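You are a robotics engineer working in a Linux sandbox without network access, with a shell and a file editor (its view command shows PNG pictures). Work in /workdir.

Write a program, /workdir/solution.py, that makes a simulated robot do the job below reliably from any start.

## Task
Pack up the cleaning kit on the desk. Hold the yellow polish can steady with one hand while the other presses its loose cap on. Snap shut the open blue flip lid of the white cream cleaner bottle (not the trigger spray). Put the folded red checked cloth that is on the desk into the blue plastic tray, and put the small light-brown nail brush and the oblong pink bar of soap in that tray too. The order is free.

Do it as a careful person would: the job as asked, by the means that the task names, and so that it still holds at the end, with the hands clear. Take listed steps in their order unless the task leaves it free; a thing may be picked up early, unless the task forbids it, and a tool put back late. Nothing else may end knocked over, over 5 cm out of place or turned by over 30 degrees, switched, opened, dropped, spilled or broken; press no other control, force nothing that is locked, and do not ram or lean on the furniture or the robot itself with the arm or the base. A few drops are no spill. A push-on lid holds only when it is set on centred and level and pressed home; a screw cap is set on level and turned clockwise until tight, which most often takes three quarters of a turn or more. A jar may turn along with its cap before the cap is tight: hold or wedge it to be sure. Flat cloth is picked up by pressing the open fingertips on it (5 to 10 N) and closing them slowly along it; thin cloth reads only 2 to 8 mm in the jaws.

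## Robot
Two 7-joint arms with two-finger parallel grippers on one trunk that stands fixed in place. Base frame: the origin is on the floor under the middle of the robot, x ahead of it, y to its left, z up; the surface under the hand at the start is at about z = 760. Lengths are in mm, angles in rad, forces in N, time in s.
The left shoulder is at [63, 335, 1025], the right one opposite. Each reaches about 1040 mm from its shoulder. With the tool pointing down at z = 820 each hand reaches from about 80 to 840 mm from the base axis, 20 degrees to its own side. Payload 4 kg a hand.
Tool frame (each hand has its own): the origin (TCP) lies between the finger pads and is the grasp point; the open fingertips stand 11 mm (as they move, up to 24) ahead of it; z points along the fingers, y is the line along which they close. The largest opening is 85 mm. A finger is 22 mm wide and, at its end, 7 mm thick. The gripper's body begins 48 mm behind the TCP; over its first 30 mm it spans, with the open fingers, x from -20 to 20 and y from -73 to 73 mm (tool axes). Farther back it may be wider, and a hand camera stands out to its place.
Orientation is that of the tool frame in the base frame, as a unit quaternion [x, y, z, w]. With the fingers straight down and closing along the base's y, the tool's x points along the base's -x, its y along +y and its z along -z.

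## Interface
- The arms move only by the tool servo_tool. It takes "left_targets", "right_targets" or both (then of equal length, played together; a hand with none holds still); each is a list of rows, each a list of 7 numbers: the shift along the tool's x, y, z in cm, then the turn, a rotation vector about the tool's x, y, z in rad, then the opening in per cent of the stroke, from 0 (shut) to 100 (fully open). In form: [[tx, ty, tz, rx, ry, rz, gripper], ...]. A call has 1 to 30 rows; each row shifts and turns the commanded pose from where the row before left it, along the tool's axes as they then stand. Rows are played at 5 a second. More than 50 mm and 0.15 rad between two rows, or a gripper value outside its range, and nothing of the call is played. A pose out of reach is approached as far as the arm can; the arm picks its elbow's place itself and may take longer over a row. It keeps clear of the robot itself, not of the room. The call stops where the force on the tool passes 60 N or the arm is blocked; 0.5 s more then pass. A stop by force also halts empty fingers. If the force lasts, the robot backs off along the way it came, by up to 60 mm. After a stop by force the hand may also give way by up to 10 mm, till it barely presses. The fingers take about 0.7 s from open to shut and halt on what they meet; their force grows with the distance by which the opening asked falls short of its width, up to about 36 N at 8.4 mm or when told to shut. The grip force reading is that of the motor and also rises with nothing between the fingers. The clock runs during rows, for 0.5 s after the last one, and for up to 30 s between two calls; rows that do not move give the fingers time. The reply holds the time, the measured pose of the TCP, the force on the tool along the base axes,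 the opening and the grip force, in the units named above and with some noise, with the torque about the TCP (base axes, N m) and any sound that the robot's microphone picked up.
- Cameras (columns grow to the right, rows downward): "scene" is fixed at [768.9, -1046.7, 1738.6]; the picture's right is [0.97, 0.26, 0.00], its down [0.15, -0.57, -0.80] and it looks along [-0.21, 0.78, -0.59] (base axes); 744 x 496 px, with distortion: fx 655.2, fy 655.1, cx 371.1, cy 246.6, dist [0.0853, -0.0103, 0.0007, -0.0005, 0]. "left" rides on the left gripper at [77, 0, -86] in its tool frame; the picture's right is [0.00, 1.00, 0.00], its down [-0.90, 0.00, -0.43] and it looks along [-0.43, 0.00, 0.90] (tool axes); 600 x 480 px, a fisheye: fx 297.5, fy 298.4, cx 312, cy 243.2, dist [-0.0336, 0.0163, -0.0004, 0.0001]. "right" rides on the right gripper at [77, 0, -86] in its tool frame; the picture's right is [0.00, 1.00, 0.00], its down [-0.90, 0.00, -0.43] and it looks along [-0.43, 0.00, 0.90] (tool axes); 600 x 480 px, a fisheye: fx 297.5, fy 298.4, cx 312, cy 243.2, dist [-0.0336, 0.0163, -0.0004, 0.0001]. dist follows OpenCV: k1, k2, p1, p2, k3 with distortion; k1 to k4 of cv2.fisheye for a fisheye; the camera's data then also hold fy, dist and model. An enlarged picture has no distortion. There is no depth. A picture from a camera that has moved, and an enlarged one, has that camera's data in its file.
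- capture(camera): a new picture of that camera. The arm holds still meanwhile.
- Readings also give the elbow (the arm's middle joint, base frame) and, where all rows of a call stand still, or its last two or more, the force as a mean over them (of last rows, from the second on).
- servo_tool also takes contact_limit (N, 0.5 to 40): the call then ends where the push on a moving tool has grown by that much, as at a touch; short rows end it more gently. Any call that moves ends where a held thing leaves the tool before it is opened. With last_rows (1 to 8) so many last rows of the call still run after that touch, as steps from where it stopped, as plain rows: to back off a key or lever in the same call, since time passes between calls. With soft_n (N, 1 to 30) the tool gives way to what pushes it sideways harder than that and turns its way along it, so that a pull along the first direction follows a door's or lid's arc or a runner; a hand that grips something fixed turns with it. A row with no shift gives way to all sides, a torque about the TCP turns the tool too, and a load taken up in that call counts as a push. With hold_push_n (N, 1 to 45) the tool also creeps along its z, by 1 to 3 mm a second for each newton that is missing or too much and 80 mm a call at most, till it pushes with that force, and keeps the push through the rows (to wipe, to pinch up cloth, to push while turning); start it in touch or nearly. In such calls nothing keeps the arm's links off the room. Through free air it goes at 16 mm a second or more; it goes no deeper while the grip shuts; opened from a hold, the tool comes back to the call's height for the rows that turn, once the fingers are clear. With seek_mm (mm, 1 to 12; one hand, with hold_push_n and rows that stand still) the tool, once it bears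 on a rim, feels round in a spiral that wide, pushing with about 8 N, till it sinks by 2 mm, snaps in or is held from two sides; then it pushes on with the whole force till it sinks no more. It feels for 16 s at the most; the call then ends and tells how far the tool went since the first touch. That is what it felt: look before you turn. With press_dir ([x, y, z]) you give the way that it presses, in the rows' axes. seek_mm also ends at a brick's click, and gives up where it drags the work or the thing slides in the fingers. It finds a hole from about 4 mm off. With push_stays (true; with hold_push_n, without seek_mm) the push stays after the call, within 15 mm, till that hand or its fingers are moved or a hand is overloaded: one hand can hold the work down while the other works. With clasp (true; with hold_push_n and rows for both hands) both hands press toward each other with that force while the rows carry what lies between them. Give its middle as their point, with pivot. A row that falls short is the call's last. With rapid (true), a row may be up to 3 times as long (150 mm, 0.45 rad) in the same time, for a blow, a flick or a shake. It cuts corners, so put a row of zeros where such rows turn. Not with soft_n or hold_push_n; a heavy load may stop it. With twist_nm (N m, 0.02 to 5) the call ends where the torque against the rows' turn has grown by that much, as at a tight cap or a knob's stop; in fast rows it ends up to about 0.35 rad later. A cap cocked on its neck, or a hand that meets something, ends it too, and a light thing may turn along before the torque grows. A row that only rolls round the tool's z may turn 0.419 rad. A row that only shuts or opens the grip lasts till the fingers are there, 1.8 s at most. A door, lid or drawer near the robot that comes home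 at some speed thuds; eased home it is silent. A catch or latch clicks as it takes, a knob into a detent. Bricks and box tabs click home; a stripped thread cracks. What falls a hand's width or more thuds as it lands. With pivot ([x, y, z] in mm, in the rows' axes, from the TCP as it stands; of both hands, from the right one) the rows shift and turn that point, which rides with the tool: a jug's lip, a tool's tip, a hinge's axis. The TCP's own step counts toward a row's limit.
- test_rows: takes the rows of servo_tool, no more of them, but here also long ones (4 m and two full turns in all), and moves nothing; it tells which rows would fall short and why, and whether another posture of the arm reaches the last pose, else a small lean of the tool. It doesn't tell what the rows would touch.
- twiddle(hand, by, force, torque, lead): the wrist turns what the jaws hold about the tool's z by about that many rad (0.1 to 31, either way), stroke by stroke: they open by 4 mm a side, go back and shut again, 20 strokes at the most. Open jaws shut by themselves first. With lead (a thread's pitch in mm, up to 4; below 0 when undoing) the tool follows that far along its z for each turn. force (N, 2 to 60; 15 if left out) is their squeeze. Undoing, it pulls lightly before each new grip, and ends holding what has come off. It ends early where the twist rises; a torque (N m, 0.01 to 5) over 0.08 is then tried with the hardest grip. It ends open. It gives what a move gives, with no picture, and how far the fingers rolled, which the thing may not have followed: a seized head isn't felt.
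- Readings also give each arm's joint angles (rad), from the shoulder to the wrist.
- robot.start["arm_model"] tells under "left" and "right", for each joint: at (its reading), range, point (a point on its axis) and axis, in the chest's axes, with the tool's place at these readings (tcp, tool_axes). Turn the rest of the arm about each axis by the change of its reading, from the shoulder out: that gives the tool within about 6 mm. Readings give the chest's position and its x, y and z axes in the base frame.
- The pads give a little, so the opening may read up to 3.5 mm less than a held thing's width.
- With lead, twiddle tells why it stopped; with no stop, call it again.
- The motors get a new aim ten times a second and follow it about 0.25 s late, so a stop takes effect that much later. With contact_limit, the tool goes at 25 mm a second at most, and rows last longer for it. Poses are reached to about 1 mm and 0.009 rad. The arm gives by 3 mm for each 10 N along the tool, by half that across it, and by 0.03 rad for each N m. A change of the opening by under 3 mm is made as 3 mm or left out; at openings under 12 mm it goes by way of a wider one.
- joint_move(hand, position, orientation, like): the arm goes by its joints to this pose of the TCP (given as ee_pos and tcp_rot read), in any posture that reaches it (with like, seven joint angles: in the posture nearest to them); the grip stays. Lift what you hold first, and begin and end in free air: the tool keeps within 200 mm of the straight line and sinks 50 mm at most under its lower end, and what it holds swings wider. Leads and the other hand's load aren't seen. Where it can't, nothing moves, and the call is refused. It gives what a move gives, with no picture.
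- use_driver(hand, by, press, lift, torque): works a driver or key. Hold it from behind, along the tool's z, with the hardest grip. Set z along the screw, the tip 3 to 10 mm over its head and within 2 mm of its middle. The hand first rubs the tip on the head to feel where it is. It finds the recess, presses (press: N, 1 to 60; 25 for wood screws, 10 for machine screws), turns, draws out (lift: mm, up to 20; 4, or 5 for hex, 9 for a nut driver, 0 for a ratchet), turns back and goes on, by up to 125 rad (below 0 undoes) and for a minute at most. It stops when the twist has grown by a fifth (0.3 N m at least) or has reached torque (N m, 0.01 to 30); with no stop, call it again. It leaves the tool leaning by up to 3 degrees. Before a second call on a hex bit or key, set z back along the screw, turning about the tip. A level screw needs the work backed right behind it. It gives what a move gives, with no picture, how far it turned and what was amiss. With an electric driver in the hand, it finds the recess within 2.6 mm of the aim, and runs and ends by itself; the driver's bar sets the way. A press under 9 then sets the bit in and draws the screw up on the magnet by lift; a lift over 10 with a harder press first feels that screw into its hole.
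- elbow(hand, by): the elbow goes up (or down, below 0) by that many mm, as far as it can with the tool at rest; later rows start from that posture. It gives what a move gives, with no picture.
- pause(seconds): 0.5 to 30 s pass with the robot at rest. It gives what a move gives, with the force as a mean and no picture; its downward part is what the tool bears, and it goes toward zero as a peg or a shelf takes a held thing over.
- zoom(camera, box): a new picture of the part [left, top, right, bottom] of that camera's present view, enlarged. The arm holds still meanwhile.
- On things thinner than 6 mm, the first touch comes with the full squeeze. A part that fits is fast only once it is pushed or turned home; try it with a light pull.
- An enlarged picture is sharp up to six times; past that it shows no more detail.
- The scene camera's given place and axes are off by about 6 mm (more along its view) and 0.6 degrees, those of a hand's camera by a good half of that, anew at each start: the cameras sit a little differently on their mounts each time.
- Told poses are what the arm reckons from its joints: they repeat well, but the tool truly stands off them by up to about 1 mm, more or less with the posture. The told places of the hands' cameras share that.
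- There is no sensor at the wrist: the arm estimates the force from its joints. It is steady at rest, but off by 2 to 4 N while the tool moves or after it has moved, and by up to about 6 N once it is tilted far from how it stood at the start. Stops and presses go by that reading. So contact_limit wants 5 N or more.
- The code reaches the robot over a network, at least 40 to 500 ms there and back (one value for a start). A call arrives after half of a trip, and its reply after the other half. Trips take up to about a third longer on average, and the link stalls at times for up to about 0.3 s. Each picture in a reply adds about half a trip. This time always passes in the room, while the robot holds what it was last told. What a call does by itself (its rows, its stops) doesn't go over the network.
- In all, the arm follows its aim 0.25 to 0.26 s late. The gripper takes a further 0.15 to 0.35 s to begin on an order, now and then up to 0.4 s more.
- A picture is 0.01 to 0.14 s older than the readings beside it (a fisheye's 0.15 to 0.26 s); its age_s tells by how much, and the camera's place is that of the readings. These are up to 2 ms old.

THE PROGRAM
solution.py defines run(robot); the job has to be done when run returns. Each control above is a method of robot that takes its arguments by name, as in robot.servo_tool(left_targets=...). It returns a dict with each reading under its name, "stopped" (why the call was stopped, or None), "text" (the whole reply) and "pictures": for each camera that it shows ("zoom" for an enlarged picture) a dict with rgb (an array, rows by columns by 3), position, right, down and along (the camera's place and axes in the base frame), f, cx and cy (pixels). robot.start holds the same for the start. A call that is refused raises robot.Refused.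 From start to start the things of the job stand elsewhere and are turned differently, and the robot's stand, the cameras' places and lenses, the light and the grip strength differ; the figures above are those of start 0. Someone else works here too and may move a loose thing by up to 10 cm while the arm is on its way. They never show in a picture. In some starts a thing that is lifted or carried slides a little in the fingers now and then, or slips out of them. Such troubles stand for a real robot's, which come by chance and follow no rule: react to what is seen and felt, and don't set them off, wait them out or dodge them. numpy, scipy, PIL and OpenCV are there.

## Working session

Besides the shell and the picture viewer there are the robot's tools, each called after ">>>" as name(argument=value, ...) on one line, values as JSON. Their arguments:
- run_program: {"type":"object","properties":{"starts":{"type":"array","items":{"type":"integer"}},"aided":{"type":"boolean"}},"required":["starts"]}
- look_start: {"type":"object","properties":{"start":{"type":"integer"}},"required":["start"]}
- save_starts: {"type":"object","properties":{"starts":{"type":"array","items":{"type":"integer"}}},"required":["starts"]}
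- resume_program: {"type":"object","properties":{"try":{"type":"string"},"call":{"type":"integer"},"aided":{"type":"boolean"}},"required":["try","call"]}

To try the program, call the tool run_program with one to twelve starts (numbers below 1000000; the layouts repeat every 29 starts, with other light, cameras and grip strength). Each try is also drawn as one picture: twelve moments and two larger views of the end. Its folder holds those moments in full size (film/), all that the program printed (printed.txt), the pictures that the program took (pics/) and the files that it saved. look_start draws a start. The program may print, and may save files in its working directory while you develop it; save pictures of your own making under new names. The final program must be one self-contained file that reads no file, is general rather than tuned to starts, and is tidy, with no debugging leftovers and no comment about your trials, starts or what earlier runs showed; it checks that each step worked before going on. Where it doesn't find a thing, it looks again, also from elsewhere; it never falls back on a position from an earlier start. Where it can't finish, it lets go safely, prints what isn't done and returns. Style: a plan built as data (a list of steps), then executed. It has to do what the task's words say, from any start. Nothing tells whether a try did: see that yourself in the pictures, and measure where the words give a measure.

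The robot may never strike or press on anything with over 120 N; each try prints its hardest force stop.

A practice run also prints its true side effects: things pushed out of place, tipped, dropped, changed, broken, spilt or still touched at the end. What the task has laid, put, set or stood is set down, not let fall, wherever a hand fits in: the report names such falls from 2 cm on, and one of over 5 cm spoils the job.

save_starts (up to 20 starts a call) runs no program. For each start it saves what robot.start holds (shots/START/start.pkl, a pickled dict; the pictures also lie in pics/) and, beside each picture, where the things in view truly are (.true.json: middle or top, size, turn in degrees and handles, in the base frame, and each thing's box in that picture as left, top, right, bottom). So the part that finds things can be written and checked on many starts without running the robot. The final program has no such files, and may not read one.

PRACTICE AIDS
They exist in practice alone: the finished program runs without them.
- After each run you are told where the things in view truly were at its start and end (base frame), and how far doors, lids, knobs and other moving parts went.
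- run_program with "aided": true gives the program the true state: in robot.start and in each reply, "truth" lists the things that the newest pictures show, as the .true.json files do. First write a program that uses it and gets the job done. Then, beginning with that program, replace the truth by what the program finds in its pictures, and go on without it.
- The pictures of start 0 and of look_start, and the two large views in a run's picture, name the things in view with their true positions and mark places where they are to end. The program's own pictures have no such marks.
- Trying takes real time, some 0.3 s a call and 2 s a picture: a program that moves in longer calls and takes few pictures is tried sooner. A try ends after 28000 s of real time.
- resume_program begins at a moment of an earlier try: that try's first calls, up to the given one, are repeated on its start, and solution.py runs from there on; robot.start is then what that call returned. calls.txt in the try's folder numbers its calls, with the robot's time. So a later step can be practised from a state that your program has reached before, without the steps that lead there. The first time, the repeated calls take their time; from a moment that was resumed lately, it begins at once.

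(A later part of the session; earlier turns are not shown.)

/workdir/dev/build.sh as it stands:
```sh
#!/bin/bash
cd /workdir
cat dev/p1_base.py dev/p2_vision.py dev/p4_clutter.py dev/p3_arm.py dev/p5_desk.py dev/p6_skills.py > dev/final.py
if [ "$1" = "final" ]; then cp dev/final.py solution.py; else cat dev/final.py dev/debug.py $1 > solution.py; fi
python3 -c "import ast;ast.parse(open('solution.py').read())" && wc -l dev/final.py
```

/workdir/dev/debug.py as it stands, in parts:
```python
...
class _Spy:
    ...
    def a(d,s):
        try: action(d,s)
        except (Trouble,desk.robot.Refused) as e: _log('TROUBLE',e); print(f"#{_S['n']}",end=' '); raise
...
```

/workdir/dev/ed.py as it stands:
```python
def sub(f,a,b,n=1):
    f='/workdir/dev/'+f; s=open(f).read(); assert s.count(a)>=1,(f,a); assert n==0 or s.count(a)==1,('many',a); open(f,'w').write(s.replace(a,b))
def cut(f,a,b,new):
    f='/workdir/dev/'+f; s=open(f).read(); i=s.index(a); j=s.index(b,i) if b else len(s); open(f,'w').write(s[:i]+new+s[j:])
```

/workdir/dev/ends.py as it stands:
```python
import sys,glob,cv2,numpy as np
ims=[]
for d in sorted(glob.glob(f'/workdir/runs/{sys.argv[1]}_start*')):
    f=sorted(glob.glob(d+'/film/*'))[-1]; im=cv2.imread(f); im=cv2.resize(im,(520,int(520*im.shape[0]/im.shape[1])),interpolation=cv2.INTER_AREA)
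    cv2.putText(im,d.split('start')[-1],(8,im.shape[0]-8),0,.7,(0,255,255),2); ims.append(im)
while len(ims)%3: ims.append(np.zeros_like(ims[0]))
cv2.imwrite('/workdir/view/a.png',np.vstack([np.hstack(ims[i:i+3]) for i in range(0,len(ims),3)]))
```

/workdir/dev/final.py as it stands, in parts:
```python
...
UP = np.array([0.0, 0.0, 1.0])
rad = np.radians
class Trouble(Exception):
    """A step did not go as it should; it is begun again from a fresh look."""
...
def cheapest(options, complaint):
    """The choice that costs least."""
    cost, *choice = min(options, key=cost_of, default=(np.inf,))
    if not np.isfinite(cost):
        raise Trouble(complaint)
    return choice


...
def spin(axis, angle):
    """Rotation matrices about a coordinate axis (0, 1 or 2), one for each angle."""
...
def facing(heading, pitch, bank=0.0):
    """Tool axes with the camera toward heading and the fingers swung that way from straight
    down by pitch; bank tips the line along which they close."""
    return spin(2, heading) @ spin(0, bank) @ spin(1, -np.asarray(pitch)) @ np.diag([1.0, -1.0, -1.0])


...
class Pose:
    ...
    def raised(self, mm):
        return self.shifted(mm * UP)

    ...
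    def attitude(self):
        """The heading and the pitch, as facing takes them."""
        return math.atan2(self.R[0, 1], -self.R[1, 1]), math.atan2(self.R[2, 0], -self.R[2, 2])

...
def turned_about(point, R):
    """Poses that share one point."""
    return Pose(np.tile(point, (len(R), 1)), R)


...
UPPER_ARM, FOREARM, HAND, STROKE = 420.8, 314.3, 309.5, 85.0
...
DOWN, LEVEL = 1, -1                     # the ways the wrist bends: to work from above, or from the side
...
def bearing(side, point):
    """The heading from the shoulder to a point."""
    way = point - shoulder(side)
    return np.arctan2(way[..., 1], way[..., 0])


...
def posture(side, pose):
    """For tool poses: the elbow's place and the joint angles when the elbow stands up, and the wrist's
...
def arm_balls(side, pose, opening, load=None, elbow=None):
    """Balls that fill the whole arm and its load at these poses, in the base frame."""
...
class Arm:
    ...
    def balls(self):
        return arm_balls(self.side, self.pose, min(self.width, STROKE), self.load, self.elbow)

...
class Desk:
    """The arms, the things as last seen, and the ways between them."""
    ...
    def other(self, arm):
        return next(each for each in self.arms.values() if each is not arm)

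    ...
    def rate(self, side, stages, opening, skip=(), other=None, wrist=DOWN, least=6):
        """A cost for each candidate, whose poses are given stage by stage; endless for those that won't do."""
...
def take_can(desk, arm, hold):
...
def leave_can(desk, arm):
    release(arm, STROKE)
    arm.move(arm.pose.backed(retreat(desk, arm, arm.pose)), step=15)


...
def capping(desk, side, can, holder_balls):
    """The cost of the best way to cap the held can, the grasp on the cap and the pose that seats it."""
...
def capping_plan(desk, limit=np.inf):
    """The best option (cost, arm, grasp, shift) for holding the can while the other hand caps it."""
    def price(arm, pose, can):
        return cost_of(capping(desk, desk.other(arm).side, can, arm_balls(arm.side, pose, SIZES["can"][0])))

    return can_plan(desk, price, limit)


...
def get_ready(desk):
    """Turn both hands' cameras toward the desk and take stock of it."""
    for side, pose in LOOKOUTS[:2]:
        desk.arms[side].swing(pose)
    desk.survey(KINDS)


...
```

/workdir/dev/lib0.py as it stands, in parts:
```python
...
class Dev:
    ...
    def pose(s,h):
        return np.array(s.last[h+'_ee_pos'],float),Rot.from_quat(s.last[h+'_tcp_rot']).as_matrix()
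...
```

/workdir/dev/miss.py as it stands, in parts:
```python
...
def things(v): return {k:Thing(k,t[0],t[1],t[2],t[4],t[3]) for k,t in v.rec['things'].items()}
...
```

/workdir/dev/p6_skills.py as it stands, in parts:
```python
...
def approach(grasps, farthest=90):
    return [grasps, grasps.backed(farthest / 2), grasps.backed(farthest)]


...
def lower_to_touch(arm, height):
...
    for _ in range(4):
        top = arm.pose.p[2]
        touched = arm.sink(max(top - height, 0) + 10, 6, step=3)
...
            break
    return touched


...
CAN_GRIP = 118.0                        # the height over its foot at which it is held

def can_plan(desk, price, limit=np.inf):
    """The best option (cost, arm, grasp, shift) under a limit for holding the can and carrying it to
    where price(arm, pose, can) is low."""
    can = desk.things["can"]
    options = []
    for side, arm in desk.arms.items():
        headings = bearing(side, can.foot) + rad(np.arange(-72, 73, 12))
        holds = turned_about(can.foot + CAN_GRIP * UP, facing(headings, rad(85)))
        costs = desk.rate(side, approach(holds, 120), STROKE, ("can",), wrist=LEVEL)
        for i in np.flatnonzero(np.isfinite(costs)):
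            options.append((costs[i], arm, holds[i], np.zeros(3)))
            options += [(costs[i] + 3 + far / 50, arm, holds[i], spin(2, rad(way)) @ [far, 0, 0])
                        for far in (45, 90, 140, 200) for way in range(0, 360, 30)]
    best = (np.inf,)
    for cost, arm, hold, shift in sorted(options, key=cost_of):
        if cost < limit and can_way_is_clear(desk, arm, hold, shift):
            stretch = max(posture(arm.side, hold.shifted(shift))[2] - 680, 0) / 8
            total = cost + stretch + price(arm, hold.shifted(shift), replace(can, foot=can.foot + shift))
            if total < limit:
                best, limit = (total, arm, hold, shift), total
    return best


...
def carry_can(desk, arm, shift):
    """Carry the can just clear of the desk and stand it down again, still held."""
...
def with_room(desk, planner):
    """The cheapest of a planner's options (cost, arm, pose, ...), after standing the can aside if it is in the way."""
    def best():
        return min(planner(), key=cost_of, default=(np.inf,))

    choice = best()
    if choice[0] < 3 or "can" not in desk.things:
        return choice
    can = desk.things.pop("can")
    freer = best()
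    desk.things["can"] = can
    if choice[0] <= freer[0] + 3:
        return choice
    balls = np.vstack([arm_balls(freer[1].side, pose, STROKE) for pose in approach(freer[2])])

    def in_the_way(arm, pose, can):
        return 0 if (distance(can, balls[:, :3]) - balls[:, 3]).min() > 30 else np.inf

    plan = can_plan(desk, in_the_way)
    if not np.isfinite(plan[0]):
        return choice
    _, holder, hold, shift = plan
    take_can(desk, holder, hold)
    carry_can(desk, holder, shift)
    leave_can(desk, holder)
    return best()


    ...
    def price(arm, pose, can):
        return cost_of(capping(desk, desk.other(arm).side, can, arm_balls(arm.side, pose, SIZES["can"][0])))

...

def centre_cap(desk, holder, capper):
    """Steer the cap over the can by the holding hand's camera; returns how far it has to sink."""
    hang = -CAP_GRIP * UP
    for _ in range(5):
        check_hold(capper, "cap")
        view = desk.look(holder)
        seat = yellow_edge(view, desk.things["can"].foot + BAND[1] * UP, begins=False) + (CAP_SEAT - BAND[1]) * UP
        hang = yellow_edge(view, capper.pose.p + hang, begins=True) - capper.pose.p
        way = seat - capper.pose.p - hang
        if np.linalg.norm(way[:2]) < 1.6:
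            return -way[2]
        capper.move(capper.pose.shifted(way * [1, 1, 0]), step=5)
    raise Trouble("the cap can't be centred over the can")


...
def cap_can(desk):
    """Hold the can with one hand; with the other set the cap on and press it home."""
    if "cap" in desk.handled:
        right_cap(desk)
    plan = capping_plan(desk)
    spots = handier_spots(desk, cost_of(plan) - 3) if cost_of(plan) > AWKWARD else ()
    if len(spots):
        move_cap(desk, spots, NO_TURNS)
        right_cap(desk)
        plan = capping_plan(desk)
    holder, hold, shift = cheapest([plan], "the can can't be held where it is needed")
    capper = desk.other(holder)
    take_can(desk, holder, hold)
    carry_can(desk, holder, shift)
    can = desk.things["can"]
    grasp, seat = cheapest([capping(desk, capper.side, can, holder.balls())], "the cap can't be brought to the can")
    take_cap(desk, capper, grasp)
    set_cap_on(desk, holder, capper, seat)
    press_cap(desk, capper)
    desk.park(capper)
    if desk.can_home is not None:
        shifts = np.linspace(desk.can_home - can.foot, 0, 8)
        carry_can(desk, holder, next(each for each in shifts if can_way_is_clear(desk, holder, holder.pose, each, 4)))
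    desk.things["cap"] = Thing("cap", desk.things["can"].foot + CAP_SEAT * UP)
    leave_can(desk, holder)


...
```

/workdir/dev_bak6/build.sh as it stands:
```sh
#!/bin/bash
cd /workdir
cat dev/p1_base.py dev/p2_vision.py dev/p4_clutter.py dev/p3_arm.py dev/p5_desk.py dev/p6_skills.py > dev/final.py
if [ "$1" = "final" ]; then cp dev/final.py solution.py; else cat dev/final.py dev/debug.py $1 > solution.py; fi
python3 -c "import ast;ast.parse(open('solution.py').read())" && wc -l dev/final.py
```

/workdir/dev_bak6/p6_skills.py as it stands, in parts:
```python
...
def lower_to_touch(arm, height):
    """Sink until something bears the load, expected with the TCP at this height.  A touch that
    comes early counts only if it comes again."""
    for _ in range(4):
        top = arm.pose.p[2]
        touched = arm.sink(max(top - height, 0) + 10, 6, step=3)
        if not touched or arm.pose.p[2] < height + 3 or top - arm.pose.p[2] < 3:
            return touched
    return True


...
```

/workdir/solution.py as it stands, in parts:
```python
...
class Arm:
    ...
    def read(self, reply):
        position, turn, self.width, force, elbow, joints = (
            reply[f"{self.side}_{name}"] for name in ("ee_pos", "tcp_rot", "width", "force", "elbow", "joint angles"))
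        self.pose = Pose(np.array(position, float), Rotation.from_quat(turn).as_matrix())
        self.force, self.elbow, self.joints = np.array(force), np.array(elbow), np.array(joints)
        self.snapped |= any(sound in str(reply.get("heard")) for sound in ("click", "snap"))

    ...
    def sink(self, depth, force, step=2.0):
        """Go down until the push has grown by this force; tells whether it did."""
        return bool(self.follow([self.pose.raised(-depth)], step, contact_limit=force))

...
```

```bash
cd /workdir && python3 - <<'E'
exec(open('/workdir/dev/ed.py').read())
sub('p6_skills.py','''    """Sink until something bears the load, expected with the TCP at this height.  A touch that
    comes early counts only if it comes again."""
    for _ in range(4):
        top = arm.pose.p[2]
        touched = arm.sink(max(top - height, 0) + 10, 6, step=3)
        if not touched or arm.pose.p[2] < height + 3 or top - arm.pose.p[2] < 3:
            return touched
    return True
''','''    """Sink until something bears the load, expected with the TCP at this height; tells whether it does.
    An early touch counts only if it comes again, and a miss only once the tool has got well below."""
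    for _ in range(4):
        top = arm.pose.p[2]
        touched = arm.sink(max(top - height, 0) + 10, 6, step=3)
        now = arm.pose.p[2]
        if (now < height + 3 or top - now < 3) if touched else now < height - 5:
            break
    return touched
''')
E
dev/build.sh final && awk 'length>120' solution.py | wc -l && cp solution.py final_v3.py
python3 - <<'E'
import cv2,glob,numpy as np
fs=sorted(glob.glob('/workdir/runs/035_start624/film/*'))[-3:]; print(fs)
cv2.imwrite('/workdir/view/a.png',np.hstack([cv2.resize(cv2.imread(f),(480,300),interpolation=cv2.INTER_AREA) for f in fs]))
E
tail -12 runs/035_start624/calls.txt | tr '\n' ';'
```

```text
1782 dev/final.py
0
['/workdir/runs/035_start624/film/09_258s.png', '/workdir/runs/035_start624/film/10_305s.png', '/workdir/runs/035_start624/film/11_344s.png']
121 305.5 s servo_tool;122 307.5 s servo_tool;123 310.6 s servo_tool;124 312.6 s servo_tool;125 314.0 s servo_tool;126 318.6 s servo_tool;127 323.4 s servo_tool;128 325.5 s servo_tool;129 327.3 s servo_tool;130 330.7 s servo_tool;131 335.7 s servo_tool;132 343.5 s joint_move;
```

View /workdir/view/a.png

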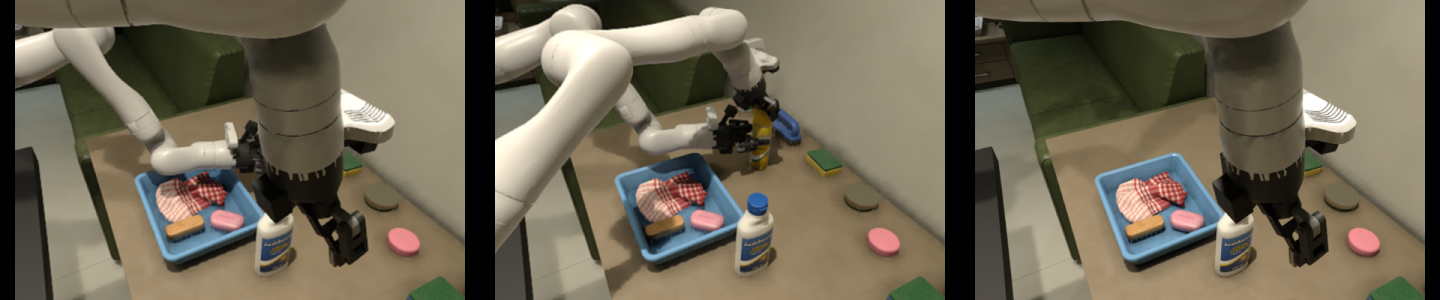

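>>> run_program(starts=[628,629,630,631,632,633,634,635,636,637])

```text
start 628: the program ran to its end; ended at 506 s after 213 calls; force stops 0; side effects: none; picture: runs/038_start628/film.png
truly, at the start (base frame, mm): furniture polish can middle [845.0, 128.0, 857.0], turned 99.0 degrees; cream cleaner flip lid middle [620.0, -280.0, 987.0], turned to 80.0 degrees (shut 0.0, open 150.0); checked cloth middle [518.0, 227.0, 765.0], its own corners [[615.0, 131.0, 761.0], [603.0, 131.0, 768.0], [618.0, 173.0, 766.0], [614.0, 148.0, 764.0]], 25% lying open; blue plastic tray middle [469.0, -95.0, 790.0], turned 104.0 degrees; nail brush middle [869.0, -39.0, 777.0], turned -40.0 degrees; bar of soap middle [691.0, 283.0, 775.0], turned 29.0 degrees
truly, at the end (base frame, mm): furniture polish can middle [845.0, 130.0, 857.0], turned 100.0 degrees; cream cleaner flip lid middle [620.0, -300.0, 970.0], turned to -0.0 degrees (shut 0.0, open 150.0); checked cloth middle [506.0, -81.0, 776.0], its own corners [[500.0, -156.0, 765.0], [501.0, -151.0, 768.0], [474.0, -172.0, 767.0], [487.0, -172.0, 766.0]], 19% lying open; blue plastic tray middle [469.0, -95.0, 790.0], turned 104.0 degrees; nail brush middle [550.0, -129.0, 789.0], turned -17.0 degrees; bar of soap middle [411.0, -140.0, 779.0], turned -17.0 degrees; cream cleaner middle [620.0, -300.0, 863.0], turned 0.0 degrees
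truly, parts that move: cream cleaner flip lid turns from 0 (shut) to 150 (open) degrees: 80 at the start, -0 to 80 on the way, -0 at the end; spray bottle trigger turns from 0 (shut) to 20 (open) degrees: -0 at the start, -0 to -0 on the way, -0 at the end
the brush is not quite where it was
the cap can't be brought to the can
the cap can't be brought to the can
the cap can't be brought to the can
All done.

start 629: the program ran to its end; ended at 288 s after 129 calls; force stops 0; side effects: none; picture: runs/038_start629/film.png
truly, at the start (base frame, mm): furniture polish can middle [689.0, -108.0, 857.0], turned 90.0 degrees; cream cleaner flip lid middle [620.0, -280.0, 987.0], turned to 80.0 degrees (shut 0.0, open 150.0); checked cloth middle [518.0, 227.0, 765.0], its own corners [[615.0, 131.0, 761.0], [603.0, 131.0, 768.0], [618.0, 173.0, 766.0], [614.0, 148.0, 764.0]], 25% lying open; blue plastic tray middle [419.0, -110.0, 790.0], turned -180.0 degrees; nail brush middle [820.0, 330.0, 777.0], turned -77.0 degrees; bar of soap middle [705.0, 284.0, 775.0], turned -157.0 degrees
truly, at the end (base frame, mm): furniture polish can middle [690.0, -108.0, 857.0], turned 91.0 degrees; cream cleaner flip lid middle [620.0, -300.0, 970.0], turned to -0.0 degrees (shut 0.0, open 150.0); checked cloth middle [417.0, -60.0, 781.0], its own corners [[522.0, -52.0, 773.0], [471.0, -85.0, 766.0], [485.0, -126.0, 772.0], [491.0, -122.0, 765.0]], 17% lying open; blue plastic tray middle [419.0, -110.0, 790.0], turned -179.0 degrees; nail brush middle [356.0, -190.0, 781.0], turned -135.0 degrees; bar of soap middle [439.0, -192.0, 779.0], turned 92.0 degrees; cream cleaner middle [620.0, -300.0, 863.0], turned 0.0 degrees; lid middle [690.0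, -108.0, 950.0], turned 0.0 degrees
truly, parts that move: cream cleaner flip lid turns from 0 (shut) to 150 (open) degrees: 80 at the start, -0 to 80 on the way, -0 at the end; spray bottle trigger turns from 0 (shut) to 20 (open) degrees: -0 at the start, -0 to -0 on the way, -0 at the end
All done.

start 630: the program ran to its end; ended at 394 s after 196 calls; force stops 0; side effects: none; picture: runs/038_start630/film.png
truly, at the start (base frame, mm): furniture polish can middle [938.0, 210.0, 857.0], turned -104.0 degrees; cream cleaner flip lid middle [670.0, -280.0, 987.0], turned to 80.0 degrees (shut 0.0, open 150.0); checked cloth middle [568.0, 227.0, 765.0], its own corners [[665.0, 131.0, 761.0], [653.0, 131.0, 768.0], [668.0, 173.0, 766.0], [664.0, 148.0, 764.0]], 25% lying open; blue plastic tray middle [571.0, -60.0, 790.0], turned 80.0 degrees; nail brush middle [891.0, 111.0, 777.0], turned 112.0 degrees; bar of soap middle [831.0, 337.0, 775.0], turned -42.0 degrees; cream cleaner middle [670.0, -300.0, 863.0], turned 0.0 degrees
truly, at the end (base frame, mm): furniture polish can middle [939.0, 208.0, 857.0], turned -108.0 degrees; cream cleaner flip lid middle [670.0, -300.0, 970.0], turned to -0.0 degrees (shut 0.0, open 150.0); checked cloth middle [522.0, -50.0, 779.0], its own corners [[502.0, -140.0, 771.0], [462.0, -66.0, 766.0], [435.0, -91.0, 785.0], [436.0, -89.0, 767.0]], 18% lying open; blue plastic tray middle [571.0, -60.0, 790.0], turned 80.0 degrees; nail brush middle [612.0, -120.0, 782.0], turned 66.0 degrees; bar of soap middle [656.0, -33.0, 779.0], turned -55.0 degrees; cream cleaner middle [670.0, -300.0, 863.0], turned 0.0 degrees
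truly, parts that move: cream cleaner flip lid turns from 0 (shut) to 150 (open) degrees: 80 at the start, -0 to 80 on the way, -0 at the end; spray bottle trigger turns from 0 (shut) to 20 (open) degrees: -0 at the start, -0 to -0 on the way, -0 at the end
the soap is not quite where it was
the left hand was stopped: stopped in row 5 (left hand): the held thing left the tool; the commanded pose is now the measured one
the left hand was stopped: stopped in row 5 (left hand): the held thing left the tool; the commanded pose is now the measured one
All done.

start 631: the program ran to its end; ended at 311 s after 138 calls; force stops 0; side effects: none; picture: runs/038_start631/film.png
truly, at the start (base frame, mm): furniture polish can middle [804.0, 39.0, 857.0], turned 119.0 degrees; cream cleaner flip lid middle [620.0, -280.0, 987.0], turned to 80.0 degrees (shut 0.0, open 150.0); checked cloth middle [518.0, 227.0, 765.0], its own corners [[615.0, 131.0, 761.0], [603.0, 131.0, 768.0], [618.0, 173.0, 766.0], [614.0, 148.0, 764.0]], 25% lying open; blue plastic tray middle [473.0, -94.0, 790.0], turned 86.0 degrees; nail brush middle [823.0, 189.0, 777.0], turned 157.0 degrees; bar of soap middle [693.0, 291.0, 775.0], turned 57.0 degrees
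truly, at the end (base frame, mm): furniture polish can middle [804.0, 39.0, 857.0], turned 118.0 degrees; cream cleaner flip lid middle [620.0, -300.0, 970.0], turned to -0.0 degrees (shut 0.0, open 150.0); checked cloth middle [410.0, -87.0, 781.0], its own corners [[368.0, -146.0, 765.0], [373.0, -144.0, 767.0], [343.0, -141.0, 767.0], [343.0, -141.0, 765.0]], 16% lying open; blue plastic tray middle [473.0, -94.0, 790.0], turned 86.0 degrees; nail brush middle [545.0, -162.0, 781.0], turned 130.0 degrees; bar of soap middle [555.0, -76.0, 779.0], turned -35.0 degrees; cream cleaner middle [620.0, -300.0, 863.0], turned 0.0 degrees
truly, parts that move: cream cleaner flip lid turns from 0 (shut) to 150 (open) degrees: 80 at the start, -0 to 80 on the way, -0 at the end; spray bottle trigger turns from 0 (shut) to 20 (open) degrees: -0 at the start, -0 to -0 on the way, -0 at the end
the soap is not quite where it was
All done.

start 632: the program ran to its end; ended at 300 s after 132 calls; force stops 0; side effects: none; picture: runs/038_start632/film.png
truly, at the start (base frame, mm): furniture polish can middle [866.0, 14.0, 857.0], turned -108.0 degrees; cream cleaner flip lid middle [620.0, -280.0, 987.0], turned to 80.0 degrees (shut 0.0, open 150.0); checked cloth middle [518.0, 227.0, 765.0], its own corners [[615.0, 131.0, 761.0], [603.0, 131.0, 768.0], [618.0, 173.0, 766.0], [614.0, 148.0, 764.0]], 25% lying open; blue plastic tray middle [568.0, -73.0, 790.0], turned 4.0 degrees; nail brush middle [644.0, 343.0, 777.0], turned 96.0 degrees; bar of soap middle [804.0, 358.0, 775.0], turned 137.0 degrees
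truly, at the end (base frame, mm): furniture polish can middle [865.0, 13.0, 857.0], turned -108.0 degrees; cream cleaner flip lid middle [620.0, -300.0, 970.0], turned to -0.0 degrees (shut 0.0, open 150.0); checked cloth middle [561.0, -24.0, 780.0], its own corners [[636.0, -42.0, 765.0], [620.0, -54.0, 766.0], [652.0, -56.0, 792.0], [652.0, -76.0, 780.0]], 15% lying open; blue plastic tray middle [568.0, -73.0, 790.0], turned 4.0 degrees; nail brush middle [522.0, -130.0, 781.0], turned 169.0 degrees; bar of soap middle [619.0, -136.0, 779.0], turned 154.0 degrees; cream cleaner middle [620.0, -300.0, 863.0], turned 0.0 degrees
truly, parts that move: cream cleaner flip lid turns from 0 (shut) to 150 (open) degrees: 80 at the start, -0 to 80 on the way, -0 at the end; spray bottle trigger turns from 0 (shut) to 20 (open) degrees: -0 at the start, -0 to -0 on the way, -0 at the end
All done.

start 633: the program ran to its end; ended at 310 s after 141 calls; force stops 0; side effects: none; picture: runs/038_start633/film.png
truly, at the start (base frame, mm): furniture polish can middle [908.0, 36.0, 857.0], turned -80.0 degrees; cream cleaner flip lid middle [670.0, -280.0, 987.0], turned to 80.0 degrees (shut 0.0, open 150.0); checked cloth middle [568.0, 227.0, 765.0], its own corners [[665.0, 131.0, 761.0], [653.0, 131.0, 768.0], [668.0, 173.0, 766.0], [664.0, 148.0, 764.0]], 25% lying open; blue plastic tray middle [610.0, -85.0, 790.0], turned -2.0 degrees; nail brush middle [857.0, 318.0, 777.0], turned -34.0 degrees; bar of soap middle [826.0, 219.0, 775.0], turned -1.0 degrees
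truly, at the end (base frame, mm): furniture polish can middle [908.0, 36.0, 857.0], turned -81.0 degrees; cream cleaner flip lid middle [670.0, -300.0, 970.0], turned to -0.0 degrees (shut 0.0, open 150.0); checked cloth middle [612.0, -35.0, 781.0], its own corners [[681.0, -56.0, 765.0], [675.0, -48.0, 766.0], [682.0, -99.0, 769.0], [683.0, -99.0, 766.0]], 16% lying open; blue plastic tray middle [610.0, -85.0, 790.0], turned -2.0 degrees; nail brush middle [566.0, -157.0, 781.0], turned -47.0 degrees; bar of soap middle [658.0, -152.0, 779.0], turned -33.0 degrees; cream cleaner middle [670.0, -300.0, 863.0], turned 0.0 degrees
truly, parts that move: cream cleaner flip lid turns from 0 (shut) to 150 (open) degrees: 80 at the start, -0 to 80 on the way, -0 at the end; spray bottle trigger turns from 0 (shut) to 20 (open) degrees: -0 at the start, -0 to -0 on the way, -0 at the end
All done.

start 634: the program ran to its end; ended at 306 s after 136 calls; force stops 0; side effects: none; picture: runs/038_start634/film.png
truly, at the start (base frame, mm): furniture polish can middle [768.0, 21.0, 857.0], turned 26.0 degrees; cream cleaner flip lid middle [570.0, -280.0, 987.0], turned to 80.0 degrees (shut 0.0, open 150.0); checked cloth middle [468.0, 227.0, 765.0], its own corners [[565.0, 131.0, 761.0], [553.0, 131.0, 768.0], [568.0, 173.0, 766.0], [564.0, 148.0, 764.0]], 25% lying open; blue plastic tray middle [491.0, -64.0, 790.0], turned 97.0 degrees; nail brush middle [794.0, 175.0, 777.0], turned -166.0 degrees; bar of soap middle [611.0, 282.0, 775.0], turned -99.0 degrees; cream cleaner middle [570.0, -300.0, 863.0], turned 0.0 degrees
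truly, at the end (base frame, mm): furniture polish can middle [767.0, 20.0, 857.0], turned 25.0 degrees; cream cleaner flip lid middle [570.0, -300.0, 970.0], turned to 0.0 degrees (shut 0.0, open 150.0); checked cloth middle [437.0, -65.0, 780.0], its own corners [[421.0, -135.0, 772.0], [396.0, -84.0, 766.0], [382.0, -139.0, 773.0], [370.0, -124.0, 765.0]], 18% lying open; blue plastic tray middle [491.0, -64.0, 790.0], turned 97.0 degrees; nail brush middle [574.0, -113.0, 781.0], turned 142.0 degrees; bar of soap middle [561.0, -24.0, 779.0], turned 157.0 degrees; cream cleaner middle [570.0, -300.0, 863.0], turned 0.0 degrees; spray bottle trigger middle [894.0, 294.0, 985.0], turned to -0.0 degrees (shut 0.0, open 20.0); tumbler middle [770.0, -630.0, 806.0], turned 0.0 degrees
truly, parts that move: cream cleaner flip lid turns from 0 (shut) to 150 (open) degrees: 80 at the start, 0 to 80 on the way, 0 at the end; spray bottle trigger turns from 0 (shut) to 20 (open) degrees: -0 at the start, -0 to -0 on the way, -0 at the end
All done.

start 635: the program ran to its end; ended at 408 s after 165 calls; force stops 0; side effects: none; picture: runs/038_start635/film.png
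truly, at the start (base frame, mm): furniture polish can middle [929.0, -95.0, 857.0], turned 93.0 degrees; cream cleaner flip lid middle [670.0, -230.0, 987.0], turned to 80.0 degrees (shut 0.0, open 150.0); checked cloth middle [568.0, 277.0, 765.0], its own corners [[665.0, 181.0, 761.0], [653.0, 181.0, 768.0], [668.0, 223.0, 766.0], [664.0, 198.0, 764.0]], 25% lying open; blue plastic tray middle [600.0, -55.0, 790.0], turned 89.0 degrees; nail brush middle [781.0, 121.0, 777.0], turned -179.0 degrees; bar of soap middle [797.0, 281.0, 775.0], turned -25.0 degrees
truly, at the end (base frame, mm): furniture polish can middle [930.0, -94.0, 857.0], turned 90.0 degrees; cream cleaner flip lid middle [670.0, -250.0, 970.0], turned to -0.0 degrees (shut 0.0, open 150.0); checked cloth middle [549.0, -53.0, 781.0], its own corners [[565.0, -153.0, 775.0], [515.0, -114.0, 767.0], [479.0, -127.0, 779.0], [470.0, -123.0, 774.0]], 18% lying open; blue plastic tray middle [600.0, -55.0, 790.0], turned 89.0 degrees; nail brush middle [674.0, -103.0, 781.0], turned 134.0 degrees; bar of soap middle [680.0, -13.0, 779.0], turned -45.0 degrees; cream cleaner middle [670.0, -250.0, 863.0], turned 0.0 degrees
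truly, parts that move: cream cleaner flip lid turns from 0 (shut) to 150 (open) degrees: 80 at the start, -0 to 80 on the way, -0 at the end; spray bottle trigger turns from 0 (shut) to 20 (open) degrees: -0 at the start, -0 to -0 on the way, -0 at the end
the soap is not quite where it was
All done.

start 636: the program ran to its end; ended at 419 s after 184 calls; force stops 0; side effects: none; picture: runs/038_start636/film.png
truly, at the start (base frame, mm): furniture polish can middle [777.0, 196.0, 857.0], turned -108.0 degrees; cream cleaner flip lid middle [670.0, -230.0, 987.0], turned to 80.0 degrees (shut 0.0, open 150.0); checked cloth middle [568.0, 277.0, 765.0], its own corners [[665.0, 181.0, 761.0], [653.0, 181.0, 768.0], [668.0, 223.0, 766.0], [664.0, 198.0, 764.0]], 25% lying open; blue plastic tray middle [541.0, -19.0, 790.0], turned -166.0 degrees; nail brush middle [886.0, 254.0, 777.0], turned -47.0 degrees; bar of soap middle [741.0, 377.0, 775.0], turned 22.0 degrees; cream cleaner middle [670.0, -250.0, 863.0], turned 0.0 degrees
truly, at the end (base frame, mm): furniture polish can middle [777.0, 196.0, 857.0], turned -108.0 degrees; cream cleaner flip lid middle [670.0, -250.0, 970.0], turned to -0.0 degrees (shut 0.0, open 150.0); checked cloth middle [530.0, 33.0, 777.0], its own corners [[638.0, -29.0, 765.0], [613.0, -36.0, 772.0], [626.0, 7.0, 769.0], [624.0, -20.0, 768.0]], 19% lying open; blue plastic tray middle [541.0, -19.0, 790.0], turned -166.0 degrees; nail brush middle [609.0, -82.0, 781.0], turned 149.0 degrees; bar of soap middle [522.0, -104.0, 779.0], turned -32.0 degrees; cream cleaner middle [670.0, -250.0, 863.0], turned 0.0 degrees; lid middle [777.0, 196.0, 950.0], turned 76.0 degrees
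truly, parts that move: cream cleaner flip lid turns from 0 (shut) to 150 (open) degrees: 80 at the start, -0 to 80 on the way, -0 at the end; spray bottle trigger turns from 0 (shut) to 20 (open) degrees: -0 at the start, -0 to -0 on the way, -0 at the end
the left hand was stopped: stopped in row 13 (left hand): the held thing left the tool; the commanded pose is now the measured one
the left hand was stopped: stopped in row 8 (left hand): the held thing left the tool; the commanded pose is now the measured one
All done.

start 637: the program ran to its end; ended at 310 s after 137 calls; force stops 0; side effects: none; picture: runs/038_start637/film.png
truly, at the start (base frame, mm): furniture polish can middle [936.0, 182.0, 857.0], turned 154.0 degrees; cream cleaner flip lid middle [670.0, -280.0, 987.0], turned to 80.0 degrees (shut 0.0, open 150.0); checked cloth middle [568.0, 227.0, 765.0], its own corners [[665.0, 131.0, 761.0], [653.0, 131.0, 768.0], [668.0, 173.0, 766.0], [664.0, 148.0, 764.0]], 25% lying open; blue plastic tray middle [552.0, -13.0, 790.0], turned 86.0 degrees; nail brush middle [849.0, 28.0, 777.0], turned 36.0 degrees; bar of soap middle [907.0, 302.0, 775.0], turned -50.0 degrees
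truly, at the end (base frame, mm): furniture polish can middle [937.0, 182.0, 857.0], turned 154.0 degrees; cream cleaner flip lid middle [670.0, -300.0, 970.0], turned to -0.0 degrees (shut 0.0, open 150.0); checked cloth middle [498.0, -7.0, 782.0], its own corners [[514.0, -111.0, 772.0], [467.0, -50.0, 765.0], [425.0, -62.0, 773.0], [426.0, -47.0, 765.0]], 17% lying open; blue plastic tray middle [552.0, -13.0, 790.0], turned 86.0 degrees; nail brush middle [625.0, -67.0, 781.0], turned -64.0 degrees; bar of soap middle [630.0, 35.0, 779.0], turned 55.0 degrees; cream cleaner middle [670.0, -300.0, 863.0], turned 0.0 degrees
truly, parts that move: cream cleaner flip lid turns from 0 (shut) to 150 (open) degrees: 80 at the start, 0 to 80 on the way, -0 at the end; spray bottle trigger turns from 0 (shut) to 20 (open) degrees: -0 at the start, -0 to -0 on the way, -0 at the end
All done.
```

```bash
cd /workdir && cmp solution.py final_v3.py; sed -i 's/(520,int(520\*im.shape\[0\]\/im.shape\[1\]))/(400,int(400*im.shape[0]\/im.shape[1]))/; s/%3/%4/; s/i:i+3/i:i+4/; s/len(ims),3)/len(ims),4)/' dev/ends.py && python3 dev/ends.py 038; awk '$1>=100{printf "%s:%s:%s ",$1,$2,substr($4,1,1)}' runs/038_start628/calls.txt
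```

```text
100:199.5:c 101:201.3:s 102:201.4:c 103:203.9:s 104:204.0:c 105:212.3:s 106:219.9:j 107:224.2:s 108:224.3:c 109:228.0:s 110:228.1:c 111:231.3:s 112:233.3:s 113:234.9:s 114:237.3:s 115:238.4:s 116:242.8:s 117:250.3:j 118:252.3:s 119:252.4:c 120:256.3:s 121:258.0:j 122:258.1:c 123:261.5:s 124:261.6:c 125:264.6:s 126:266.6:j 127:266.7:c 128:276.6:s 129:280.5:s 130:288.8:j 131:293.1:s 132:293.2:c 133:296.3:s 134:296.6:c 135:299.9:s 136:302.0:s 137:303.4:s 138:305.5:s 139:310.0:s 140:317.7:j 141:319.6:s 142:319.7:c 143:323.8:s 144:323.9:c 145:326.5:s 146:326.6:c 147:329.3:s 148:331.3:j 149:331.4:c 150:340.6:s 151:344.4:s 152:352.7:j 153:357.1:s 154:357.2:c 155:360.1:s 156:360.2:c 157:363.4:s 158:365.5:s 159:367.1:s 160:369.2:s 161:373.5:s 162:381.1:j 163:383.1:s 164:383.2:c 165:386.4:s 166:388.6:j 167:388.7:c 168:392.1:s 169:392.2:c 170:395.8:s 171:398.6:j 172:398.6:c 173:409.2:s 174:412.1:s 175:420.7:j 176:423.8:s 177:423.9:c 178:427.1:s 179:427.1:c 180:430.4:s 181:432.4:s 182:436.0:s 183:437.6:s 184:441.7:s 185:441.8:c 186:444.3:s 187:444.4:c 188:447.1:s 189:449.4:s 190:450.6:s 191:455.7:s 192:456.9:s 193:457.0:c 194:460.9:s 195:462.6:s 196:464.4:s 197:467.4:s 198:469.0:s 199:470.2:s 200:471.9:s 201:472.7:s 202:474.9:s 203:476.7:s 204:478.1:s 205:479.4:s 206:481.2:s 207:485.5:s 208:489.4:s 209:491.2:s 210:492.7:s 211:495.1:s 212:498.0:s 213:505.5:j 
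```

View /workdir/view/a.png

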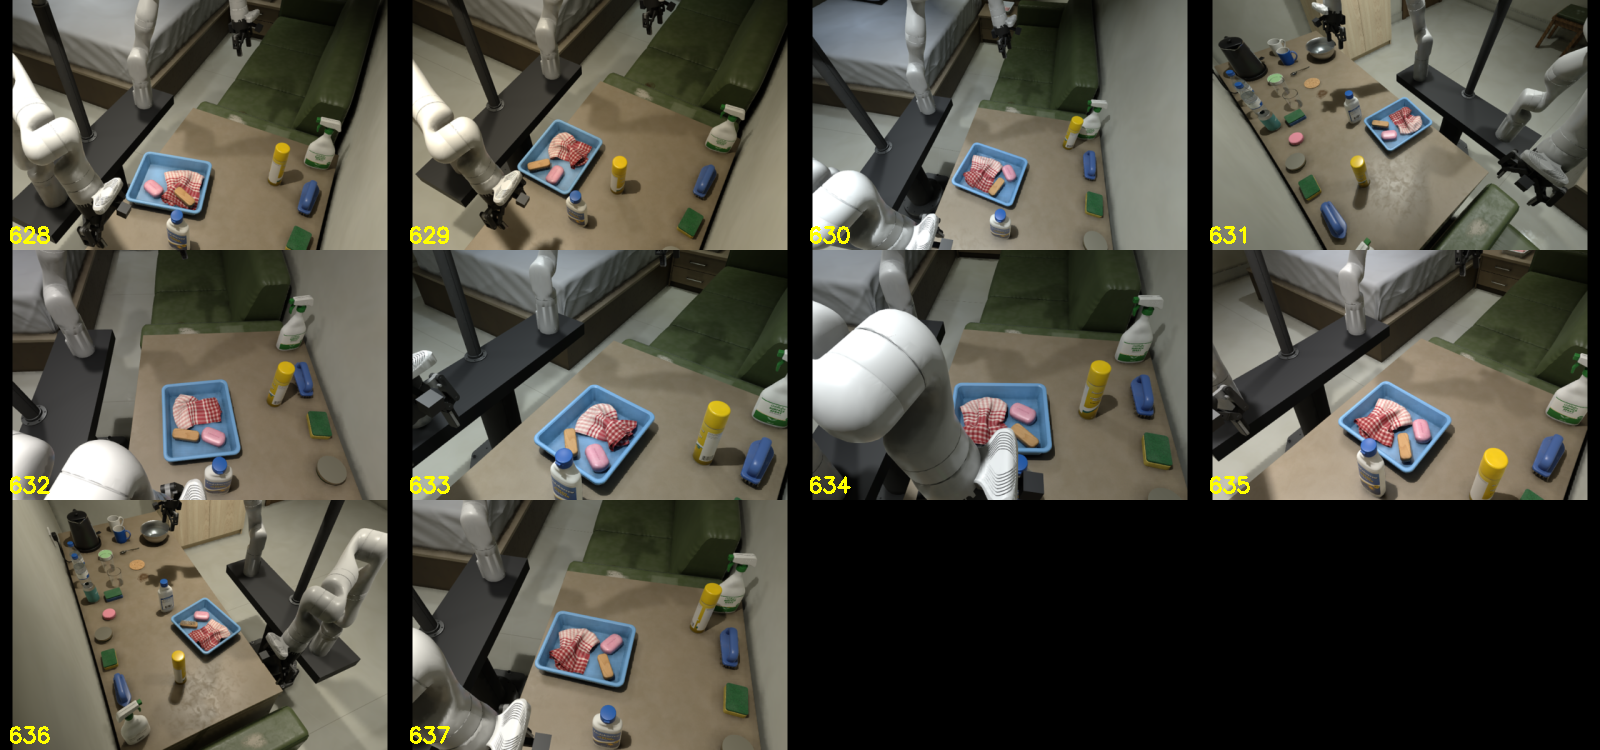

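```bash
cd /workdir && cat > dev/probe4.py <<'E'

def run(robot):
    desk = Desk(robot); get_ready(desk)
    print({k: np.round(desk.things[k].foot[:2], 1).tolist() for k in ("can", "cap")})
    cost, holder, hold, shift = capping_plan(desk); side = desk.other(holder).side
    def show(tag, can, balls):
        c, g, s = capping(desk, side, can, balls)
        print(tag, np.round(can.foot[:2], 1), round(c, 2), np.isfinite(c) and ([np.round(np.degrees(p.attitude())).tolist() for p in (g, s)], "far", np.round([posture(side, p)[2] for p in (g, s, s.raised(55))])))
    print(round(cost, 2), holder.side, np.round(np.degrees(hold.attitude())), shift)
    planned = desk.things["can"]; show("plan", planned, arm_balls(holder.side, hold, 57))
    take_can(desk, holder, hold); can = desk.things["can"]
    show("real", can, holder.balls()); show("model elbow", can, arm_balls(holder.side, holder.pose, 57)); show("old can", planned, holder.balls())
    print("elbow", holder.elbow, posture(holder.side, holder.pose)[0])
    leave_can(desk, holder)
E
cat dev/final.py dev/probe4.py > solution.py
```

```text
(no output)
```

>>> resume_program(try="038_start628", call=117)

```text
start 628: the program ran to its end; ended at 330 s after 29 calls; force stops 0; side effects: none; picture: runs/039_start628/film.png
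truly, at the start (base frame, mm): furniture polish can middle [845.0, 128.0, 857.0], turned 99.0 degrees; cream cleaner flip lid middle [620.0, -280.0, 987.0], turned to 80.0 degrees (shut 0.0, open 150.0); checked cloth middle [518.0, 227.0, 765.0], its own corners [[615.0, 131.0, 761.0], [603.0, 131.0, 768.0], [618.0, 173.0, 766.0], [614.0, 148.0, 764.0]], 25% lying open; blue plastic tray middle [469.0, -95.0, 790.0], turned 104.0 degrees; nail brush middle [869.0, -39.0, 777.0], turned -40.0 degrees; bar of soap middle [691.0, 283.0, 775.0], turned 29.0 degrees
truly, at the end (base frame, mm): furniture polish can middle [845.0, 129.0, 857.0], turned 99.0 degrees; cream cleaner flip lid middle [620.0, -300.0, 970.0], turned to -0.0 degrees (shut 0.0, open 150.0); checked cloth middle [506.0, -81.0, 776.0], its own corners [[500.0, -156.0, 765.0], [501.0, -151.0, 768.0], [474.0, -172.0, 767.0], [487.0, -172.0, 766.0]], 19% lying open; blue plastic tray middle [469.0, -95.0, 790.0], turned 104.0 degrees; nail brush middle [550.0, -129.0, 789.0], turned -17.0 degrees; bar of soap middle [411.0, -140.0, 779.0], turned -17.0 degrees; lid middle [800.0, -140.0, 786.0], turned 0.0 degrees; scrubbing brush middle [990.0, 97.0, 802.0], turned 88.0 degrees; spray bottle trigger middle [944.0, 294.0, 985.0], turned to -0.0 degrees (shut 0.0, open 20.0); sponge middle [1000.0, -100.0, 776.0]; spray bottle middle [980.0, 300.0, 895.0], turned 10.0 degrees; cream cleaner middle [620.0, -300.0, 863.0], turned 0.0 degrees; wax tin's lid middle [990.0, -260.0, 782.0], turned -90.0 degrees; leather wax tin middle [990.0, -260.0, 772.0], turned -90.0 degrees
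truly, parts that move: cream cleaner flip lid turns from 0 (shut) to 150 (open) degrees: 80 at the start, -0 to 80 on the way, -0 at the end; spray bottle trigger turns from 0 (shut) to 20 (open) degrees: -0 at the start, -0 to -0 on the way, -0 at the end; middle desk drawer slides from 0 (shut) to 380 (open) mm: 0 at the start, 0 to 0 on the way, 0 at the end; left desk drawer slides from 0 (shut) to 380 (open) mm: 0 at the start, 0 to 0 on the way, 0 at the end
{'can': [847.3, 130.7], 'cap': [802.0, -139.3]}
8.27 right [30. 85.] [-38.97114317 -22.5          0.        ]
plan [847.3 130.7] inf False
real [842.1 127.6] inf False
model elbow [842.1 127.6] inf False
old can [847.3 130.7] inf False
elbow [ 422.8 -157.  1149. ] [ 406.94463442 -128.29324947 1151.08929258]
```

```bash
cd /workdir && python3 - <<'E'
exec(open('/workdir/dev/ed.py').read())
sub('p6_skills.py','''def can_plan(desk, price, limit=np.inf):
    """The best option (cost, arm, grasp, shift) under a limit for holding the can and carrying it to
    where price(arm, pose, can) is low."""
    can = desk.things["can"]
    options = []
    for side, arm in desk.arms.items():
        headings = bearing(side, can.foot) + rad(np.arange(-72, 73, 12))
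        holds = turned_about(can.foot + CAN_GRIP * UP, facing(headings, rad(85)))
        costs = desk.rate(side, approach(holds, 120), STROKE, ("can",), wrist=LEVEL)
        for i in np.flatnonzero(np.isfinite(costs)):
            options.append((costs[i], arm, holds[i], np.zeros(3)))
            options += [(costs[i] + 3 + far / 50, arm, holds[i], spin(2, rad(way)) @ [far, 0, 0])
                        for far in (45, 90, 140, 200) for way in range(0, 360, 30)]
    best = (np.inf,)
    for cost, arm, hold, shift in sorted(options, key=cost_of):
''','''def carries(cost, arm, hold):
    return [(cost + 3 + far / 50, arm, hold, spin(2, rad(way)) @ [far, 0, 0])
            for far in (45, 90, 140, 200) for way in range(0, 360, 30)]


def can_options(desk):
    """Options (cost, arm, grasp, shift) for holding and carrying the can; once it is held, for carrying it on."""
    foot, options = desk.things["can"].foot, []
    for side, arm in desk.arms.items():
        if arm.held == "can":
            return carries(0, arm, arm.pose)
        headings = bearing(side, foot) + rad(np.arange(-72, 73, 12))
        holds = turned_about(foot + CAN_GRIP * UP, facing(headings, rad(85)))
        costs = desk.rate(side, approach(holds, 120), STROKE, ("can",), wrist=LEVEL)
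        for i in np.flatnonzero(np.isfinite(costs)):
            options += [(costs[i], arm, holds[i], np.zeros(3)), *carries(costs[i], arm, holds[i])]
    return options


def can_plan(desk, price, limit=np.inf):
    """The best of those options under a limit, where price(arm, pose, can) is the cost of ending up there."""
    can, best = desk.things["can"], (np.inf,)
    for cost, arm, hold, shift in sorted(can_options(desk), key=cost_of):
''')
sub('p6_skills.py','''def centre_cap(desk, holder, capper):
''','''def present_can(desk, holder, shift):
    """Carry the held can by the planned shift, and further if the other hand still can't cap it there.
    Returns the grasp on the cap and the pose that seats it."""
    complaint = "the cap can't be brought to the can"
    for _ in range(3):
        carry_can(desk, holder, shift)
        cost, grasp, seat = capping(desk, desk.other(holder).side, desk.things["can"], holder.balls())
        if np.isfinite(cost):
            return grasp, seat
        *_, shift = cheapest([capping_plan(desk)], complaint)
    raise Trouble(complaint)


def centre_cap(desk, holder, capper):
''')
sub('p6_skills.py','''    carry_can(desk, holder, shift)
    can = desk.things["can"]
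    grasp, seat = cheapest([capping(desk, capper.side, can, holder.balls())], "the cap can't be brought to the can")
    take_cap''','''    grasp, seat = present_can(desk, holder, shift)
    take_cap''')
sub('p6_skills.py','''np.linspace(desk.can_home - can.foot, 0, 8)''','''np.linspace(desk.can_home - desk.things["can"].foot, 0, 8)''')
E
dev/build.sh final; awk 'length>120' solution.py | wc -l
cat > dev/probe5.py <<'E'

_present = present_can
def present_can(desk, holder, shift):
    print("planned", holder.side, shift, "-> forced to none")
    r = _present(desk, holder, shift * 0); print("can now", desk.things["can"].foot, "home", desk.can_home); return r
def run(robot):
    desk = Desk(robot); get_ready(desk); cap_can(desk); print(desk.fastened)
    print([t["centre"] for t in robot.capture(camera="left")["truth"] + robot.capture(camera="right")["truth"] if t["name"] == "lid"])
E
cat dev/final.py dev/probe5.py > solution.py
```

```text
1801 dev/final.py
0
```

>>> resume_program(try="038_start628", call=117, aided=true)

```text
start 628: the program crashed; ended at 277 s after 16 calls; force stops 0; side effects: none; picture: runs/040_start628/film.png
truly, at the start (base frame, mm): furniture polish can middle [845.0, 128.0, 857.0], turned 99.0 degrees; cream cleaner flip lid middle [620.0, -280.0, 987.0], turned to 80.0 degrees (shut 0.0, open 150.0); checked cloth middle [518.0, 227.0, 765.0], its own corners [[615.0, 131.0, 761.0], [603.0, 131.0, 768.0], [618.0, 173.0, 766.0], [614.0, 148.0, 764.0]], 25% lying open; blue plastic tray middle [469.0, -95.0, 790.0], turned 104.0 degrees; nail brush middle [869.0, -39.0, 777.0], turned -40.0 degrees; bar of soap middle [691.0, 283.0, 775.0], turned 29.0 degrees
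truly, at the end (base frame, mm): furniture polish can middle [845.0, 128.0, 857.0], turned 99.0 degrees; cream cleaner flip lid middle [620.0, -300.0, 970.0], turned to -0.0 degrees (shut 0.0, open 150.0); checked cloth middle [506.0, -81.0, 776.0], its own corners [[500.0, -156.0, 765.0], [501.0, -151.0, 768.0], [474.0, -172.0, 767.0], [487.0, -172.0, 766.0]], 19% lying open; blue plastic tray middle [469.0, -95.0, 790.0], turned 104.0 degrees; nail brush middle [550.0, -129.0, 789.0], turned -17.0 degrees; bar of soap middle [411.0, -140.0, 779.0], turned -17.0 degrees; cream cleaner middle [620.0, -300.0, 863.0], turned 0.0 degrees; spray bottle trigger middle [944.0, 294.0, 985.0], turned to -0.0 degrees (shut 0.0, open 20.0); lid middle [800.0, -140.0, 786.0], turned 0.0 degrees; foam wax applicator middle [930.0, -390.0, 773.0]; scrubbing brush middle [990.0, 97.0, 802.0], turned 88.0 degrees; spray bottle middle [980.0, 300.0, 895.0], turned 10.0 degrees; wax tin's lid middle [990.0, -260.0, 782.0], turned -90.0 degrees; dish sponge middle [870.0, -525.0, 776.0]; leather wax tin middle [990.0, -260.0, 772.0], turned -90.0 degrees
truly, parts that move: cream cleaner flip lid turns from 0 (shut) to 150 (open) degrees: 80 at the start, -0 to 80 on the way, -0 at the end; spray bottle trigger turns from 0 (shut) to 20 (open) degrees: -0 at the start, -0 to -0 on the way, -0 at the end
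solution.py:378: RuntimeWarning: Mean of empty slice.
  return colours[np.linalg.norm((colours - np.median(colours, axis=0))[:, :2], axis=1) < 0.05].mean(axis=0)
  ret = um.true_divide(
Traceback (most recent call last):
  File "solution.py", line 1808, in run
    desk = Desk(robot); get_ready(desk); cap_can(desk); print(desk.fastened)
                                         ~~~~~~~^^^^^^
  File "solution.py", line 1703, in cap_can
    plan = capping_plan(desk)
  File "solution.py", line 1621, in capping_plan
    return can_plan(desk, price, limit)
  File "solution.py", line 1195, in can_plan
    can, best = desk.things["can"], (np.inf,)
                ~~~~~~~~~~~^^^^^^^
KeyError: 'can'
```

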